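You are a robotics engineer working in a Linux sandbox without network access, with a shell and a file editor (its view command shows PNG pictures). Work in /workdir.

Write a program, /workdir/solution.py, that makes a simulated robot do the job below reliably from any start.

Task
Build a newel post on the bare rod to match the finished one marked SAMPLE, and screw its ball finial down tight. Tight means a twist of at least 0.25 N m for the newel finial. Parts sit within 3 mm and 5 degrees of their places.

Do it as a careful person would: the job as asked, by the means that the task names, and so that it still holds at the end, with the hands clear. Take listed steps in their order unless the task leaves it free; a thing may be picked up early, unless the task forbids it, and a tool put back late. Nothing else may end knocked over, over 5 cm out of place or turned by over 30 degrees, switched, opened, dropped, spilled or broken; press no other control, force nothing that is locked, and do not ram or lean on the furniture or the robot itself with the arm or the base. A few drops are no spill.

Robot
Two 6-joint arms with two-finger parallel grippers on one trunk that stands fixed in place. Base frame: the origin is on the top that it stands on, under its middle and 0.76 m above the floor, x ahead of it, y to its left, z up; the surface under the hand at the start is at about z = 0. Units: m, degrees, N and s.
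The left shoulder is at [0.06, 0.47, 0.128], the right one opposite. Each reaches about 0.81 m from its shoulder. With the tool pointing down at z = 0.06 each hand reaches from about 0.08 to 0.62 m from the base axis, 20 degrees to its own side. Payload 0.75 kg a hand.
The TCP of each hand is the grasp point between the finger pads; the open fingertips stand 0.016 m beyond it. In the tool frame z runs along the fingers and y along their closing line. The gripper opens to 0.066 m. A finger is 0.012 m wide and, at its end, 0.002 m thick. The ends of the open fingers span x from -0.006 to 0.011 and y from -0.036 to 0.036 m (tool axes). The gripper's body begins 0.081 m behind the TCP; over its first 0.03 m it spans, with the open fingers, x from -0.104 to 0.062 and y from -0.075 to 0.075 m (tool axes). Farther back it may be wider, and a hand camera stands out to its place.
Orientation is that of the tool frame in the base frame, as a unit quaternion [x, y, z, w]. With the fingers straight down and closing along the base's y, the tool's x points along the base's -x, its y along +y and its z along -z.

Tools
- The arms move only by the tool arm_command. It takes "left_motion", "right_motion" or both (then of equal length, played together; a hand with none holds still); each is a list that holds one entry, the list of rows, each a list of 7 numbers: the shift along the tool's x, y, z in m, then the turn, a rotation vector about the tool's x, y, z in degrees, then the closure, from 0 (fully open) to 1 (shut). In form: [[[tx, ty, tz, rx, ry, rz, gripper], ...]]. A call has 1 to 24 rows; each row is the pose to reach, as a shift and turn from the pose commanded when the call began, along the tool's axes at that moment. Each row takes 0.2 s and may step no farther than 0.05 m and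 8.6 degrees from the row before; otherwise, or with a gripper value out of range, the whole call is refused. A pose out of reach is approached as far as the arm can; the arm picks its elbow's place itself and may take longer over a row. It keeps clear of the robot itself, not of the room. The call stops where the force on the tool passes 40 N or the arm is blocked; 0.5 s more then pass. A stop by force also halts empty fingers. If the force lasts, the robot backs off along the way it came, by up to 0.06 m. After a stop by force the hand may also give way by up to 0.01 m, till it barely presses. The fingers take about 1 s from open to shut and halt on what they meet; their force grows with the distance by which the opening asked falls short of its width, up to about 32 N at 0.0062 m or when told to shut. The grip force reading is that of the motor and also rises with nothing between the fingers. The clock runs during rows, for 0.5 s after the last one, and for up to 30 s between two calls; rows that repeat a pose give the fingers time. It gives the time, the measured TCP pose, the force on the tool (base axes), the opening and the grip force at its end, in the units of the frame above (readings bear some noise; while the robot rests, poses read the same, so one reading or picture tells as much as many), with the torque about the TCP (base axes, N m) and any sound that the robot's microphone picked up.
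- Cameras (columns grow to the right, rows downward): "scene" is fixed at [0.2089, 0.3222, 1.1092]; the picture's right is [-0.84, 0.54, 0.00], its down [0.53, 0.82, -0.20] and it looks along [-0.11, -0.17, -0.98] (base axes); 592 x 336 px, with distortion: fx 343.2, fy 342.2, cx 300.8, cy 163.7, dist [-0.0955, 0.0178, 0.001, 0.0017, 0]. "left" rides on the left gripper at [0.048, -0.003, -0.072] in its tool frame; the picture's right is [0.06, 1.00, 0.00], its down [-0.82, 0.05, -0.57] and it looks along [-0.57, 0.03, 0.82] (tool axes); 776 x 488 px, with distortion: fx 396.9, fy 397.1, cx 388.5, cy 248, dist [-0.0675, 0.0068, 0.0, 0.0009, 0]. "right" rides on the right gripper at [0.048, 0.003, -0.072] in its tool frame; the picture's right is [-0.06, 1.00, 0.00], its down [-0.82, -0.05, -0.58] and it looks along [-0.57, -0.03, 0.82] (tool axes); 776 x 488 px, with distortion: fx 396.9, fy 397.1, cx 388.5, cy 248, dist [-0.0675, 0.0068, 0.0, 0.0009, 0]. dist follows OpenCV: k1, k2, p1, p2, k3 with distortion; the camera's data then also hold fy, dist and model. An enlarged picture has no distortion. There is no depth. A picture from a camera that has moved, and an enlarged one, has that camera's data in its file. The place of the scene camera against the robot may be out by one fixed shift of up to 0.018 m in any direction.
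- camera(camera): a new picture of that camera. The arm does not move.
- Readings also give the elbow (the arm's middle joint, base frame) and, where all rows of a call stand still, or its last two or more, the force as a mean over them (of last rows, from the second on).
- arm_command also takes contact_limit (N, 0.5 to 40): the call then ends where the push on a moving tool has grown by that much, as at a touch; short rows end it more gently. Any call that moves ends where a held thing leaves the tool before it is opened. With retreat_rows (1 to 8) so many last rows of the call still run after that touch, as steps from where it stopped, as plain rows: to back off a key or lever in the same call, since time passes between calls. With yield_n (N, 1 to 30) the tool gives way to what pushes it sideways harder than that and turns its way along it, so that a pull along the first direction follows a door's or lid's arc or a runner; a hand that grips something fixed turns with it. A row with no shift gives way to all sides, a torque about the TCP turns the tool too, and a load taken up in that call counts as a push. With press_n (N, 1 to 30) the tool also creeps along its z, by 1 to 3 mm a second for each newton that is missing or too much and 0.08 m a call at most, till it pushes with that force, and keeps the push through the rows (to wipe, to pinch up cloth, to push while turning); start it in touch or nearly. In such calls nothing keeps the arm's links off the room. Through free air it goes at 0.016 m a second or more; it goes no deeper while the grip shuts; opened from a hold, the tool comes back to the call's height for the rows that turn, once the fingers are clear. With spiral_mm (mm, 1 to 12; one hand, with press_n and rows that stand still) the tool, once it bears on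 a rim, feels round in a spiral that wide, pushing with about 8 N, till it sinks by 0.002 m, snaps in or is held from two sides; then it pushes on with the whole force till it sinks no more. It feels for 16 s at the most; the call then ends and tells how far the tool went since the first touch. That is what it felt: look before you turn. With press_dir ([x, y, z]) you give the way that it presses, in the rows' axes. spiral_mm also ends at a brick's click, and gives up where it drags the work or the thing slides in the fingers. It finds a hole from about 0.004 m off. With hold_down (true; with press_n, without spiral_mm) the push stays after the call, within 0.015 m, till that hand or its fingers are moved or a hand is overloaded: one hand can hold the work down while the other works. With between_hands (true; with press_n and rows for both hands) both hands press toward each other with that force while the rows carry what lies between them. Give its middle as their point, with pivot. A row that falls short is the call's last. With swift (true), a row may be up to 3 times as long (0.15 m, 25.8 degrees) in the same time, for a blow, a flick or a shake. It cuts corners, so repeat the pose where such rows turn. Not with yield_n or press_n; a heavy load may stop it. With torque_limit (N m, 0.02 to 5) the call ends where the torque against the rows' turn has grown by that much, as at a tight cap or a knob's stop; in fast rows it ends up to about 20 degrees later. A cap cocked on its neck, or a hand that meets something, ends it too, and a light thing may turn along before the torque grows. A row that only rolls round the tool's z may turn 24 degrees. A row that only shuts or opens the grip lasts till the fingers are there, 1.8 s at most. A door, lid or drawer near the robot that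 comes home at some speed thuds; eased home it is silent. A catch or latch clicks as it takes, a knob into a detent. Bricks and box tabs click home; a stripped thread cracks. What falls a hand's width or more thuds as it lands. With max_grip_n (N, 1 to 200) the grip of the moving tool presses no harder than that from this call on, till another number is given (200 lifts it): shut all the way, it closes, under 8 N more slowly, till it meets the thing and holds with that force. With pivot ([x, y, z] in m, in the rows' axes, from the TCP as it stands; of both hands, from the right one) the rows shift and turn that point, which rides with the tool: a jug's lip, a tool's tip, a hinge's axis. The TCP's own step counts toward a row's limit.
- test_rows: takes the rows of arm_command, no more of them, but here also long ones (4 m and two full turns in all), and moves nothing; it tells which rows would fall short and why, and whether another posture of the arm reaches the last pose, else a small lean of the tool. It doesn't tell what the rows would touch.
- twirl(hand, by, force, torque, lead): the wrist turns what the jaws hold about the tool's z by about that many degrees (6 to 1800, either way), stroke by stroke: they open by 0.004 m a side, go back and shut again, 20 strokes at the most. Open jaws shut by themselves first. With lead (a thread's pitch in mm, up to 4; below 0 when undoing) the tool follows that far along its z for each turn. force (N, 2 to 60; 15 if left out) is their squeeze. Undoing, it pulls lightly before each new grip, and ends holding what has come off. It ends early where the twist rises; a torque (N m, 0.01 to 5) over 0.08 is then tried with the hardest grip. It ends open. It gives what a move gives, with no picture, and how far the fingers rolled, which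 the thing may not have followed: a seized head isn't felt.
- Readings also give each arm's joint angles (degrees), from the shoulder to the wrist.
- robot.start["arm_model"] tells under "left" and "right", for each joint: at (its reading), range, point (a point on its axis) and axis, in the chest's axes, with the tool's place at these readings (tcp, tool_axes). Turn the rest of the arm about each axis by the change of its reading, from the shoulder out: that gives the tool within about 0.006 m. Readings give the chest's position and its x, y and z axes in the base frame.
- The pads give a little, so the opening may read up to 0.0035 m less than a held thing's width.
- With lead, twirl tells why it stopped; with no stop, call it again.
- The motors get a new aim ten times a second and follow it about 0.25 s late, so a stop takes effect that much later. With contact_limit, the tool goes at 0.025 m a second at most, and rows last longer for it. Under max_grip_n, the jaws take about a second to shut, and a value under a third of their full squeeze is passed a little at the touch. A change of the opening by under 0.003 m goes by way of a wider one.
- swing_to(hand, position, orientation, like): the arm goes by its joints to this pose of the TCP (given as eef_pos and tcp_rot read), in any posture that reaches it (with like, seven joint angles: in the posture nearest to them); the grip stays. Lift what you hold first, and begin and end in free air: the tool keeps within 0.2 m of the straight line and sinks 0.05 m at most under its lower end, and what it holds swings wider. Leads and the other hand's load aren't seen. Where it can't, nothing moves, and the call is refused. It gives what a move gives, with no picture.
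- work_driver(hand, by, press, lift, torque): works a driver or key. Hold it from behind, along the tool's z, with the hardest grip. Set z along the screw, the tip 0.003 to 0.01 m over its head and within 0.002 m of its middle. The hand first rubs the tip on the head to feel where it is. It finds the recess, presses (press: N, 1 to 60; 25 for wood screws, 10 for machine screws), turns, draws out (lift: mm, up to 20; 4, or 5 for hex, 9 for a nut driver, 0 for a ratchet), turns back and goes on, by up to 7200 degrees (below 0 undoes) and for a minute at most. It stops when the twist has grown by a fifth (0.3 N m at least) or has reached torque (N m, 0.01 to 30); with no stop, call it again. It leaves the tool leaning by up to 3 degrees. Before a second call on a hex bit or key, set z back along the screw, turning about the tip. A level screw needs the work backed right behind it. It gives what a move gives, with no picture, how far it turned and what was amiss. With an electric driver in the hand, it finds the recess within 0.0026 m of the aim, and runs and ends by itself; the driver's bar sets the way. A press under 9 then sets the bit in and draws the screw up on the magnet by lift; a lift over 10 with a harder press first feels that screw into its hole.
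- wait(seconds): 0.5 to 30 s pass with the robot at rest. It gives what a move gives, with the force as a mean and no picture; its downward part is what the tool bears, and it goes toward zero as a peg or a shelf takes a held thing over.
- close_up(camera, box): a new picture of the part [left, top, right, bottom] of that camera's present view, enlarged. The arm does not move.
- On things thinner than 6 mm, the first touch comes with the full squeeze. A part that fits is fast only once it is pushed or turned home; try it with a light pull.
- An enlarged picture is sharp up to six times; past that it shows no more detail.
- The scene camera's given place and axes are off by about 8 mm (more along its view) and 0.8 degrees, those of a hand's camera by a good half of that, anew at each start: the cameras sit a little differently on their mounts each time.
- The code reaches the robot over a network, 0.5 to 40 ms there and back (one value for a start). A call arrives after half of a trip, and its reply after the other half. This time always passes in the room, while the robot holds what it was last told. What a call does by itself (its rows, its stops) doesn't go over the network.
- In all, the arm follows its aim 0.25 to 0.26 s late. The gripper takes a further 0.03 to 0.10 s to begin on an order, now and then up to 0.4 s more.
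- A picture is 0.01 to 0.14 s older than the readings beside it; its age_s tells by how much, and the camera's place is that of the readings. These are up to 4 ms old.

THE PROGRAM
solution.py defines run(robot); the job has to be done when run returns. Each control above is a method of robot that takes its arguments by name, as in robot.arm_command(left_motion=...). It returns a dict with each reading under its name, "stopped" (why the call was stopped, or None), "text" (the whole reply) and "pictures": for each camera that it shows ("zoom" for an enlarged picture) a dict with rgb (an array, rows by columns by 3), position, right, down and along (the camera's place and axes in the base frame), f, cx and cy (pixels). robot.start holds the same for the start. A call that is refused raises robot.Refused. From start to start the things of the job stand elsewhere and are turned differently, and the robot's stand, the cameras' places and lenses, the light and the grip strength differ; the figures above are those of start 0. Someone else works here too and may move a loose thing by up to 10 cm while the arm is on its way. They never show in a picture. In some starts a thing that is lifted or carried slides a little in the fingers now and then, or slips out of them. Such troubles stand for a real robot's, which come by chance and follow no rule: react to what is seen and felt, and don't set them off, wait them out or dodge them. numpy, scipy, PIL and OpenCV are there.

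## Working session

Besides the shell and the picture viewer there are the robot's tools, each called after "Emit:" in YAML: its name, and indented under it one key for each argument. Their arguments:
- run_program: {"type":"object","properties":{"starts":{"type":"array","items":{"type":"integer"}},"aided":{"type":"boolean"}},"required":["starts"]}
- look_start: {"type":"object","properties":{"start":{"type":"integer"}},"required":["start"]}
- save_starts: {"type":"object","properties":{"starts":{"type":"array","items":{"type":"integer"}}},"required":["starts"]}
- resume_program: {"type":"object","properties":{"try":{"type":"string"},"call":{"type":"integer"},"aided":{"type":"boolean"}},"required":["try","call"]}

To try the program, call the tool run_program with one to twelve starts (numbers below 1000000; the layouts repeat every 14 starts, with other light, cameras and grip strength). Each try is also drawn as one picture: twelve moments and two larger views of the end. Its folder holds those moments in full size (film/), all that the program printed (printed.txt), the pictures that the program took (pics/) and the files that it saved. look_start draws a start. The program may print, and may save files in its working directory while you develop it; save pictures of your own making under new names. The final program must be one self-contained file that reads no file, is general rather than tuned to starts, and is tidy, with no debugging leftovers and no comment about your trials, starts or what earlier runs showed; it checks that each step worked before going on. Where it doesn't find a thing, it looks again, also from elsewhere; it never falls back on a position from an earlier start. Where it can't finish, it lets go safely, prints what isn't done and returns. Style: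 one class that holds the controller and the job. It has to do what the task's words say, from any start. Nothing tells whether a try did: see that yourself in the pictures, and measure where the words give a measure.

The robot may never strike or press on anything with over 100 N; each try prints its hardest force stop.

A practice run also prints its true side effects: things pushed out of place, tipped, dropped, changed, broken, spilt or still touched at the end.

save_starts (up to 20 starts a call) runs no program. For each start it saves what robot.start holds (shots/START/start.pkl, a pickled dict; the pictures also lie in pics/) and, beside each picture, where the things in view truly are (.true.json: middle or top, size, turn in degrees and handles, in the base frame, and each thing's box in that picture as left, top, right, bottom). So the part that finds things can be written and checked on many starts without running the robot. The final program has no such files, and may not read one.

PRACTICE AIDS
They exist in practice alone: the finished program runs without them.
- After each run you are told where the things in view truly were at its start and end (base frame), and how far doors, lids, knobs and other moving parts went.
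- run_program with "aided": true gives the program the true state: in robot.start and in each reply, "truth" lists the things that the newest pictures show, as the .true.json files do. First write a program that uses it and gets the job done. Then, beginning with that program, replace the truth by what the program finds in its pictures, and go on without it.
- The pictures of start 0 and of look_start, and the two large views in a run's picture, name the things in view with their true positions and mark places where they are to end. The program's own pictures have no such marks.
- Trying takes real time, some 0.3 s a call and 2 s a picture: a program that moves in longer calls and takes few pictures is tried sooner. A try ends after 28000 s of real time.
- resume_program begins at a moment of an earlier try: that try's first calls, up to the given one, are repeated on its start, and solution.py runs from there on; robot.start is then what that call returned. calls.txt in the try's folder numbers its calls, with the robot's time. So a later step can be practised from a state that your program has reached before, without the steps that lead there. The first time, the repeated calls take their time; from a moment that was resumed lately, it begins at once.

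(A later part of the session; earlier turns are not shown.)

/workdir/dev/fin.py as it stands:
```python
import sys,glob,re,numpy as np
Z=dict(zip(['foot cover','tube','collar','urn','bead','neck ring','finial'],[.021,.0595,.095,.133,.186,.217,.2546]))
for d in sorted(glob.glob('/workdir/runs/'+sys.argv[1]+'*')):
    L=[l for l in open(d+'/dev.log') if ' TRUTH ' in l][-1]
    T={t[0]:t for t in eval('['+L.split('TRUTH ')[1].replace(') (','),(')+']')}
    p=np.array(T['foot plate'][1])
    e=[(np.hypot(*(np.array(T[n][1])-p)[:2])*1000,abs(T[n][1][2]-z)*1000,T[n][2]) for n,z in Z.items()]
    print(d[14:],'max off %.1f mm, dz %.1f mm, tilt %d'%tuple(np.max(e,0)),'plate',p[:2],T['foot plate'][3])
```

Emit:
run_program:
  starts: [233,234,235,236,237,238,239,240,241,242,243,244]
  aided: true

```text
start 233: the program ran to its end; ended at 893 s after 595 calls; force stops 0; side effects: none; picture: runs/036_start233/film.png
truly, at the start (base frame, m): newel foot plate middle [0.158, -0.03, 0.118], turned -100.0 degrees; newel foot cover middle [0.1, 0.122, 0.026], turned -90.0 degrees; newel tube middle [0.169, 0.283, 0.043], turned -90.0 degrees; newel collar middle [0.039, 0.282, 0.023], turned -90.0 degrees; newel urn middle [0.17, 0.198, 0.045], turned -90.0 degrees; newel bead middle [0.088, 0.217, 0.038], turned -90.0 degrees; newel neck ring middle [0.025, 0.162, 0.023], turned -90.0 degrees; newel finial middle [0.18, 0.113, 0.045], turned -90.0 degrees; gear wheel middle [0.512, -0.521, 0.04], turned -90.0 degrees; cement flake middle [0.394, -0.38, 0.002], turned 29.0 degrees; cement flake middle [0.458, -0.39, 0.002], turned 71.0 degrees; cement flake middle [0.448, -0.354, 0.002], turned 48.0 degrees; cement flake middle [0.487, -0.335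, 0.002], turned 35.0 degrees; wire end middle [0.461, -0.314, 0.001], turned -47.0 degrees; cement flake middle [0.426, -0.3, 0.002], turned 13.0 degrees; rusty plate middle [0.296, -0.332, 0.002], turned -90.0 degrees
truly, at the end (base frame, m): 
The post is built, and its finial is screwed down with 0.47 N m.
real 1357

start 234: the program ran to its end; ended at 791 s after 502 calls; force stops 0; side effects: none; picture: runs/036_start234/film.png
truly, at the start (base frame, m): newel foot plate middle [0.145, -0.024, 0.118], turned -98.0 degrees; newel foot cover middle [0.093, 0.134, 0.026], turned -86.0 degrees; newel tube middle [0.153, 0.298, 0.043], turned -86.0 degrees; newel collar middle [0.024, 0.29, 0.023], turned -86.0 degrees; newel urn middle [0.159, 0.214, 0.045], turned -86.0 degrees; newel bead middle [0.076, 0.228, 0.038], turned -86.0 degrees; newel neck ring middle [0.016, 0.169, 0.023], turned -86.0 degrees; newel finial middle [0.174, 0.129, 0.045], turned -86.0 degrees; gear wheel middle [0.512, -0.521, 0.04], turned -90.0 degrees; cement flake middle [0.394, -0.38, 0.002], turned 29.0 degrees; cement flake middle [0.458, -0.39, 0.002], turned 71.0 degrees; cement flake middle [0.448, -0.354, 0.002], turned 48.0 degrees; cement flake middle [0.482, -0.376, 0.002], turned -57.0 degrees; cement flake middle [0.487, -0.335, 0.002], turned 35.0 degrees; wire end middle [0.461, -0.314, 0.001], turned -47.0 degrees; cement flake middle [0.426, -0.3, 0.002], turned 13.0 degrees
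truly, at the end (base frame, m): 
Setback: the collar isn't where it was.
Setback: the collar isn't where it was.
The post is built, and its finial is screwed down with 0.52 N m.
real 1274

start 235: the program ran to its end; ended at 732 s after 472 calls; force stops 0; side effects: none; picture: runs/036_start235/film.png
truly, at the start (base frame, m): newel foot plate middle [0.143, -0.031, 0.118], turned -89.0 degrees; newel foot cover middle [0.094, 0.112, 0.026], turned -90.0 degrees; newel tube middle [0.165, 0.271, 0.043], turned -90.0 degrees; newel collar middle [0.035, 0.272, 0.023], turned -90.0 degrees; newel urn middle [0.165, 0.186, 0.045], turned -90.0 degrees; newel bead middle [0.083, 0.207, 0.038], turned -90.0 degrees; newel neck ring middle [0.019, 0.152, 0.023], turned -90.0 degrees; newel finial middle [0.174, 0.101, 0.045], turned -90.0 degrees; gear wheel middle [0.512, -0.521, 0.04], turned -90.0 degrees; cement flake middle [0.394, -0.38, 0.002], turned 29.0 degrees; cement flake middle [0.458, -0.39, 0.002], turned 71.0 degrees; cement flake middle [0.448, -0.354, 0.002], turned 48.0 degrees; cement flake middle [0.482, -0.376, 0.002], turned -57.0 degrees; wire end middle [0.461, -0.314, 0.001], turned -47.0 degrees; cement flake middle [0.426, -0.3, 0.002], turned 13.0 degrees; rusty plate middle [0.296, -0.332, 0.002], turned -90.0 degrees
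truly, at the end (base frame, m): 
Setback: the foot cover isn't where it was.
The post is built, and its finial is screwed down with 0.43 N m.
real 1227

start 236: the program ran to its end; ended at 716 s after 479 calls; force stops 0; side effects: none; picture: runs/036_start236/film.png
truly, at the start (base frame, m): newel foot plate middle [0.136, -0.019, 0.118], turned -93.0 degrees; newel foot cover middle [0.087, 0.124, 0.026], turned -88.0 degrees; newel tube middle [0.152, 0.286, 0.043], turned -88.0 degrees; newel collar middle [0.022, 0.282, 0.023], turned -88.0 degrees; newel urn middle [0.155, 0.201, 0.045], turned -88.0 degrees; newel bead middle [0.072, 0.219, 0.038], turned -88.0 degrees; newel neck ring middle [0.011, 0.162, 0.023], turned -88.0 degrees; newel finial middle [0.167, 0.116, 0.045], turned -88.0 degrees; gear wheel middle [0.512, -0.521, 0.04], turned -90.0 degrees; cement flake middle [0.394, -0.38, 0.002], turned 29.0 degrees; cement flake middle [0.458, -0.39, 0.002], turned 71.0 degrees; cement flake middle [0.448, -0.354, 0.002], turned 48.0 degrees; cement flake middle [0.482, -0.376, 0.002], turned -57.0 degrees; wire end middle [0.461, -0.314, 0.001], turned -47.0 degrees; cement flake middle [0.426, -0.3, 0.002], turned 13.0 degrees; rusty plate middle [0.296, -0.332, 0.002], turned -90.0 degrees
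truly, at the end (base frame, m): 
Setback: the tube isn't where it was.
The post is built, and its finial is screwed down with 0.47 N m.
real 1189

start 237: the program ran to its end; ended at 723 s after 479 calls; force stops 0; side effects: none; picture: runs/036_start237/film.png
truly, at the start (base frame, m): newel foot plate middle [0.147, -0.018, 0.118], turned -86.0 degrees; newel foot cover middle [0.078, 0.131, 0.026], turned -89.0 degrees; newel tube middle [0.145, 0.292, 0.043], turned -89.0 degrees; newel collar middle [0.015, 0.29, 0.023], turned -89.0 degrees; newel urn middle [0.147, 0.207, 0.045], turned -89.0 degrees; newel bead middle [0.065, 0.225, 0.038], turned -89.0 degrees; newel neck ring middle [0.003, 0.169, 0.023], turned -89.0 degrees; newel finial middle [0.159, 0.122, 0.045], turned -89.0 degrees; gear wheel middle [0.512, -0.521, 0.04], turned -90.0 degrees; cement flake middle [0.394, -0.38, 0.002], turned 29.0 degrees; cement flake middle [0.458, -0.39, 0.002], turned 71.0 degrees; cement flake middle [0.448, -0.354, 0.002], turned 48.0 degrees; cement flake middle [0.482, -0.376, 0.002], turned -57.0 degrees; cement flake middle [0.487, -0.335, 0.002], turned 35.0 degrees; wire end middle [0.461, -0.314, 0.001], turned -47.0 degrees; cement flake middle [0.426, -0.3, 0.002], turned 13.0 degrees
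truly, at the end (base frame, m): 
The post is built, and its finial is screwed down with 0.42 N m.
real 1192

start 238: the program ran to its end; ended at 736 s after 486 calls; force stops 0; side effects: none; picture: runs/036_start238/film.png
truly, at the start (base frame, m): newel foot plate middle [0.146, -0.022, 0.118], turned -89.0 degrees; newel foot cover middle [0.087, 0.12, 0.026], turned -90.0 degrees; newel tube middle [0.156, 0.28, 0.043], turned -90.0 degrees; newel collar middle [0.026, 0.279, 0.023], turned -90.0 degrees; newel urn middle [0.157, 0.195, 0.045], turned -90.0 degrees; newel bead middle [0.074, 0.214, 0.038], turned -90.0 degrees; newel neck ring middle [0.012, 0.159, 0.023], turned -90.0 degrees; newel finial middle [0.167, 0.11, 0.045], turned -90.0 degrees; gear wheel middle [0.512, -0.521, 0.04], turned -90.0 degrees; cement flake middle [0.394, -0.38, 0.002], turned 29.0 degrees; cement flake middle [0.458, -0.39, 0.002], turned 71.0 degrees; cement flake middle [0.448, -0.354, 0.002], turned 48.0 degrees; cement flake middle [0.482, -0.376, 0.002], turned -57.0 degrees; cement flake middle [0.487, -0.335, 0.002], turned 35.0 degrees; wire end middle [0.461, -0.314, 0.001], turned -47.0 degrees; cement flake middle [0.426, -0.3, 0.002], turned 13.0 degrees
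truly, at the end (base frame, m): 
Setback: the collar isn't where it was.
Setback: the left arm was stopped: a pose was out of reach.
The post is built, and its finial is screwed down with 0.51 N m.
real 1198

start 239: the program ran to its end; ended at 716 s after 474 calls; force stops 0; side effects: none; picture: runs/036_start239/film.png
truly, at the start (base frame, m): newel foot plate middle [0.139, -0.016, 0.118], turned -84.0 degrees; newel foot cover middle [0.09, 0.125, 0.026], turned -90.0 degrees; newel tube middle [0.16, 0.285, 0.043], turned -90.0 degrees; newel collar middle [0.03, 0.285, 0.023], turned -90.0 degrees; newel urn middle [0.16, 0.2, 0.045], turned -90.0 degrees; newel bead middle [0.078, 0.22, 0.038], turned -90.0 degrees; newel neck ring middle [0.015, 0.165, 0.023], turned -90.0 degrees; newel finial middle [0.17, 0.115, 0.045], turned -90.0 degrees; gear wheel middle [0.512, -0.521, 0.04], turned -90.0 degrees; cement flake middle [0.394, -0.38, 0.002], turned 29.0 degrees; cement flake middle [0.458, -0.39, 0.002], turned 71.0 degrees; cement flake middle [0.448, -0.354, 0.002], turned 48.0 degrees; cement flake middle [0.487, -0.335, 0.002], turned 35.0 degrees; wire end middle [0.461, -0.314, 0.001], turned -47.0 degrees; cement flake middle [0.426, -0.3, 0.002], turned 13.0 degrees; rusty plate middle [0.296, -0.332, 0.002], turned -90.0 degrees
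truly, at the end (base frame, m): 
The post is built, and its finial is screwed down with 0.66 N m.
real 1228

start 240: the program ran to its end; ended at 915 s after 607 calls; force stops 0; side effects: none; picture: runs/036_start240/film.png
truly, at the start (base frame, m): newel foot plate middle [0.133, -0.022, 0.118], turned -90.0 degrees; newel foot cover middle [0.081, 0.135, 0.026], turned -88.0 degrees; newel tube middle [0.147, 0.296, 0.043], turned -88.0 degrees; newel collar middle [0.017, 0.293, 0.023], turned -88.0 degrees; newel urn middle [0.149, 0.211, 0.045], turned -88.0 degrees; newel bead middle [0.067, 0.229, 0.038], turned -88.0 degrees; newel neck ring middle [0.005, 0.173, 0.023], turned -88.0 degrees; newel finial middle [0.161, 0.127, 0.045], turned -88.0 degrees; gear wheel middle [0.512, -0.521, 0.04], turned -90.0 degrees; cement flake middle [0.394, -0.38, 0.002], turned 29.0 degrees; cement flake middle [0.458, -0.39, 0.002], turned 71.0 degrees; cement flake middle [0.448, -0.354, 0.002], turned 48.0 degrees; cement flake middle [0.482, -0.376, 0.002], turned -57.0 degrees; cement flake middle [0.487, -0.335, 0.002], turned 35.0 degrees; wire end middle [0.461, -0.314, 0.001], turned -47.0 degrees; cement flake middle [0.426, -0.3, 0.002], turned 13.0 degrees
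truly, at the end (base frame, m): 
The post is built, and its finial is screwed down with 0.42 N m.
real 1394

start 241: the program ran to its end; ended at 761 s after 491 calls; force stops 0; side effects: none; picture: runs/036_start241/film.png
truly, at the start (base frame, m): newel foot plate middle [0.139, -0.037, 0.118], turned -95.0 degrees; newel foot cover middle [0.09, 0.13, 0.026], turned -81.0 degrees; newel tube middle [0.133, 0.299, 0.043], turned -81.0 degrees; newel collar middle [0.005, 0.279, 0.023], turned -81.0 degrees; newel urn middle [0.147, 0.216, 0.045], turned -81.0 degrees; newel bead middle [0.063, 0.222, 0.038], turned -81.0 degrees; newel neck ring middle [0.01, 0.158, 0.023], turned -81.0 degrees; newel finial middle [0.171, 0.133, 0.045], turned -81.0 degrees; gear wheel middle [0.512, -0.521, 0.04], turned -90.0 degrees; cement flake middle [0.394, -0.38, 0.002], turned 29.0 degrees; cement flake middle [0.458, -0.39, 0.002], turned 71.0 degrees; cement flake middle [0.448, -0.354, 0.002], turned 48.0 degrees; wire end middle [0.461, -0.314, 0.001], turned -47.0 degrees; cement flake middle [0.426, -0.3, 0.002], turned 13.0 degrees; rusty plate middle [0.296, -0.332, 0.002], turned -90.0 degrees; wire offcut middle [0.568, -0.397, 0.016], turned -92.0 degrees
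truly, at the end (base frame, m): 
truly, parts that move: pliers handle turns from 0 (shut) to 32 (open) degrees: 0 at the start, 0 to 0 on the way, 0 at the end
Setback: the tube slipped out of the fingers.
Setback: the tube isn't where it was.
The post is built, and its finial is screwed down with 0.65 N m.
real 1259

start 242: the program ran to its end; ended at 790 s after 516 calls; force stops 0; side effects: none; picture: runs/036_start242/film.png
truly, at the start (base frame, m): newel foot plate middle [0.132, -0.032, 0.118], turned -88.0 degrees; newel foot cover middle [0.095, 0.136, 0.026], turned -83.0 degrees; newel tube middle [0.143, 0.303, 0.043], turned -83.0 degrees; newel collar middle [0.014, 0.286, 0.023], turned -83.0 degrees; newel urn middle [0.154, 0.219, 0.045], turned -83.0 degrees; newel bead middle [0.07, 0.228, 0.038], turned -83.0 degrees; newel neck ring middle [0.015, 0.166, 0.023], turned -83.0 degrees; newel finial middle [0.175, 0.136, 0.045], turned -83.0 degrees; gear wheel middle [0.512, -0.521, 0.04], turned -90.0 degrees; cement flake middle [0.394, -0.38, 0.002], turned 29.0 degrees; cement flake middle [0.458, -0.39, 0.002], turned 71.0 degrees; cement flake middle [0.448, -0.354, 0.002], turned 48.0 degrees; cement flake middle [0.482, -0.376, 0.002], turned -57.0 degrees; clamp nut middle [0.34, 0.317, 0.03], turned -6.0 degrees; cement flake middle [0.487, -0.335, 0.002], turned 35.0 degrees; wire end middle [0.461, -0.314, 0.001], turned -47.0 degrees
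truly, at the end (base frame, m): 
The post is built, and its finial is screwed down with 0.60 N m.
real 1246

start 243: the program ran to its end; ended at 692 s after 459 calls; force stops 0; side effects: none; picture: runs/036_start243/film.png
truly, at the start (base frame, m): newel foot plate middle [0.156, -0.011, 0.118], turned -90.0 degrees; newel foot cover middle [0.09, 0.125, 0.026], turned -90.0 degrees; newel tube middle [0.16, 0.285, 0.043], turned -90.0 degrees; newel collar middle [0.03, 0.285, 0.023], turned -90.0 degrees; newel urn middle [0.16, 0.2, 0.045], turned -90.0 degrees; newel bead middle [0.078, 0.22, 0.038], turned -90.0 degrees; newel neck ring middle [0.015, 0.165, 0.023], turned -90.0 degrees; newel finial middle [0.17, 0.115, 0.045], turned -90.0 degrees; gear wheel middle [0.512, -0.521, 0.04], turned -90.0 degrees; cement flake middle [0.394, -0.38, 0.002], turned 29.0 degrees; cement flake middle [0.458, -0.39, 0.002], turned 71.0 degrees; cement flake middle [0.448, -0.354, 0.002], turned 48.0 degrees; cement flake middle [0.482, -0.376, 0.002], turned -57.0 degrees; cement flake middle [0.487, -0.335, 0.002], turned 35.0 degrees; wire end middle [0.461, -0.314, 0.001], turned -47.0 degrees; cement flake middle [0.426, -0.3, 0.002], turned 13.0 degrees
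truly, at the end (base frame, m): 
truly, parts that move: pliers handle turns from 0 (shut) to 32 (open) degrees: 0 at the start, 0 to 0 on the way, 0 at the end
The post is built, and its finial is screwed down with 0.46 N m.
real 1150

start 244: the program ran to its end; ended at 688 s after 459 calls; force stops 0; side effects: none; picture: runs/036_start244/film.png
truly, at the start (base frame, m): newel foot plate middle [0.148, -0.023, 0.118], turned -98.0 degrees; newel foot cover middle [0.079, 0.126, 0.026], turned -91.0 degrees; newel tube middle [0.151, 0.285, 0.043], turned -91.0 degrees; newel collar middle [0.021, 0.287, 0.023], turned -91.0 degrees; newel urn middle [0.15, 0.2, 0.045], turned -91.0 degrees; newel bead middle [0.069, 0.221, 0.038], turned -91.0 degrees; newel neck ring middle [0.005, 0.167, 0.023], turned -91.0 degrees; newel finial middle [0.159, 0.115, 0.045], turned -91.0 degrees; gear wheel middle [0.512, -0.521, 0.04], turned -90.0 degrees; cement flake middle [0.394, -0.38, 0.002], turned 29.0 degrees; cement flake middle [0.458, -0.39, 0.002], turned 71.0 degrees; cement flake middle [0.448, -0.354, 0.002], turned 48.0 degrees; cement flake middle [0.482, -0.376, 0.002], turned -57.0 degrees; wire end middle [0.461, -0.314, 0.001], turned -47.0 degrees; cement flake middle [0.426, -0.3, 0.002], turned 13.0 degrees; rusty plate middle [0.296, -0.332, 0.002], turned -90.0 degrees
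truly, at the end (base frame, m): 
The post is built, and its finial is screwed down with 0.40 N m.
real 1149
```

```bash
cd /workdir; python3 dev/fin.py 036; for n in 234 238 241 235; do echo "## $n"; grep -E "Setback" -B3 runs/036_start$n/dev.log | grep -v "^--" | sed 's/ F \[[^]]*\] Mz [-0-9.]*//' | cut -c1-330; grep -E "MOVED" runs/036_start$n/dev.log | cut -c1-120|head -5; done
```

```text
036_start233 max off 0.0 mm, dz 0.5 mm, tilt 0 plate [ 0.109 -0.026] -99.0
036_start234 max off 1.0 mm, dz 0.5 mm, tilt 0 plate [ 0.145 -0.025] -98.0
036_start235 max off 1.0 mm, dz 0.5 mm, tilt 0 plate [ 0.143 -0.031] -89.0
036_start236 max off 1.0 mm, dz 0.5 mm, tilt 0 plate [ 0.136 -0.019] -93.0
036_start237 max off 1.0 mm, dz 0.5 mm, tilt 0 plate [ 0.149 -0.021] -88.0
036_start238 max off 1.0 mm, dz 0.5 mm, tilt 0 plate [ 0.147 -0.023] -89.0
036_start239 max off 1.0 mm, dz 0.5 mm, tilt 0 plate [ 0.14  -0.017] -85.0
036_start240 max off 1.0 mm, dz 0.5 mm, tilt 0 plate [ 0.073 -0.077] -91.0
036_start241 max off 1.0 mm, dz 0.5 mm, tilt 0 plate [ 0.14  -0.039] -96.0
036_start242 max off 1.0 mm, dz 0.5 mm, tilt 0 plate [ 0.088 -0.08 ] -88.0
036_start243 max off 1.0 mm, dz 0.5 mm, tilt 0 plate [ 0.157 -0.014] -92.0
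036_start244 max off 1.4 mm, dz 0.5 mm, tilt 0 plate [ 0.148 -0.023] -98.0
## 234
138 fit_standing [ 25.1 290.1  12.4] 0.78 col 0.5
139 pick>approach l t 259.3 p [ 19.3 285.9  51.3] az 25 lean 40.2 w 65.9 0.1 {'contact_limit': 20} 
140 fit_standing [ 24.9 290.4  12.7] 0.96 col 0.5
140 PRINT Setback: the collar isn't where it was.
154 fit_standing [ 24.8 289.5   8.9] 0.85 col 0.7
155 pick>approach l t 292.5 p [ 17.2 286.7  76.2] az 25 lean 39.5 w 65.9 0.2 {'contact_limit': 20} 
156 fit_standing [ 25.  290.1  12.2] 0.81 col 0.4
156 PRINT Setback: the collar isn't where it was.
431 MOVED finial [0.145, -0.024, 0.259] -> [0.144, -0.027, 0.259] tilt 1 yaw 23.0
432 MOVED neck ring [0.144, -0.027, 0.218] -> [0.144, -0.024, 0.217] tilt 0 yaw -97.0
432 MOVED finial [0.144, -0.027, 0.259] -> [0.145, -0.024, 0.258] tilt 0 yaw 23.0
## 238
139 MOVED collar [0.026, 0.279, 0.023] -> [0.065, 0.284, 0.023] tilt 0 yaw -91.0
139 pick>approach l t 253.6 p [ 22.7 277.5  74.9] az 25 lean 40.4 w 65.6 0.0 {'contact_limit': 20} 
140 fit_standing [ 22.7 281.8  10.5] 0.20 col 0.2
140 PRINT Setback: the collar isn't where it was.
156 pick>approach l t 283.4 p [ 99.3 293.2  52.1] az -155 lean 40.2 w 65.6 0.1 {'contact_limit': 20} 
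157 fit_standing [ 92.7 290.4  13.8] 0.91 col 1.0
158 pick>approach l t 285.5 p [ 99.2 293.5  37.6] az -155 lean 40.2 w 65.6 0.0 {'contact_limit': 20} left hand out of reach, approached as far as the arm can: row 5 (row 5: the arm would meet the robot's body; short by 0.003 m and 0.0 degrees)
158 PRINT Setback: the left arm was stopped: a pose was out of reach.
139 MOVED collar [0.026, 0.279, 0.023] -> [0.065, 0.284, 0.023] tilt 0 yaw -91.0
141 MOVED collar [0.067, 0.284, 0.023] -> [0.088, 0.287, 0.023] tilt 0 yaw -90.0
## 241
100 pick>approach>settle l t 191.4 p [145.1 303.4  53.8] az -135 lean 44.0 w 54.0 0.0  
101 pick>set_jaws l t 193.1 p [145.3 303.4  53.4] az -135 lean 44.1 w 36.8 31.6 {'max_grip_n': 200} 
103 pick>rise l t 195.7 p [146.4 303.7 177. ] az -134 lean 43.6 w 0.0 25.0  stopped in row 8 (left hand): the held thing left the tool; the commanded pose is now the measured one
103 PRINT Setback: the tube slipped out of the fingers.
116 MOVED tube [0.126, 0.304, 0.043] -> [0.066, 0.288, 0.043] tilt 0 yaw -85.0
116 pick>approach l t 219.5 p [139.2 306.4  99.3] az -140 lean 44.2 w 54.1 0.1 {'contact_limit': 20} 
117 fit_standing [138.8 301.4  12.3] 0.36 col 1.0
117 PRINT Setback: the tube isn't where it was.
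116 MOVED tube [0.126, 0.304, 0.043] -> [0.066, 0.288, 0.043] tilt 0 yaw -85.0
## 235
41 MOVED foot cover [0.094, 0.112, 0.026] -> [0.129, 0.131, 0.026] tilt 0 yaw -89.0
41 pick>approach l t 121.7 p [ 94.7 115.4  75.5] az -10 lean 40.0 w 66.0 0.1 {'contact_limit': 20} 
42 fit_standing [ 95.4 113.5  14.9] 0.21 col 1.0
42 PRINT Setback: the foot cover isn't where it was.
41 MOVED foot cover [0.094, 0.112, 0.026] -> [0.129, 0.131, 0.026] tilt 0 yaw -89.0
330 MOVED finial [0.174, 0.101, 0.045] -> [0.177, 0.102, 0.045] tilt 0 yaw -90.0
```

```bash
cd /workdir && wc -l src/*.py && cat mk.sh && grep -n "colour_match\|LEAST_REACH" src/*.py
```

```text
  276 src/a_head.py
  544 src/b_vision.py
  365 src/c_ctrl.py
  671 src/d_job.py
    2 src/z_tail.py
 1858 total
#!/bin/bash
cd /workdir
if [ -n "$1" ]; then cat src/[a-y]*.py dev/devbase.py $1 > solution.py; else cat src/*.py > solution.py; fi
python3 -m py_compile solution.py
src/a_head.py:22:LEAST_REACH = 0.188
src/b_vision.py:413:    return length * colour_match(view, part, position, (0.6, 0.75, 0.9, 1.0, 1.1))
src/b_vision.py:424:def colour_match(view, part, position, radii=(0.6, 0.75, 0.9)):
src/c_ctrl.py:196:                   gap_to_posts(links, posts) - LINK_RADIUS, np.linalg.norm(links[-1] - arm.shoulder) - LEAST_REACH,
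src/d_job.py:218:            if fit.support < 0.45 or colour_match(view, part, fit.position) < 0.5:
src/d_job.py:420:        if fit.support < 0.45 or colour_match(view, part, fit.position) < 0.5:
```

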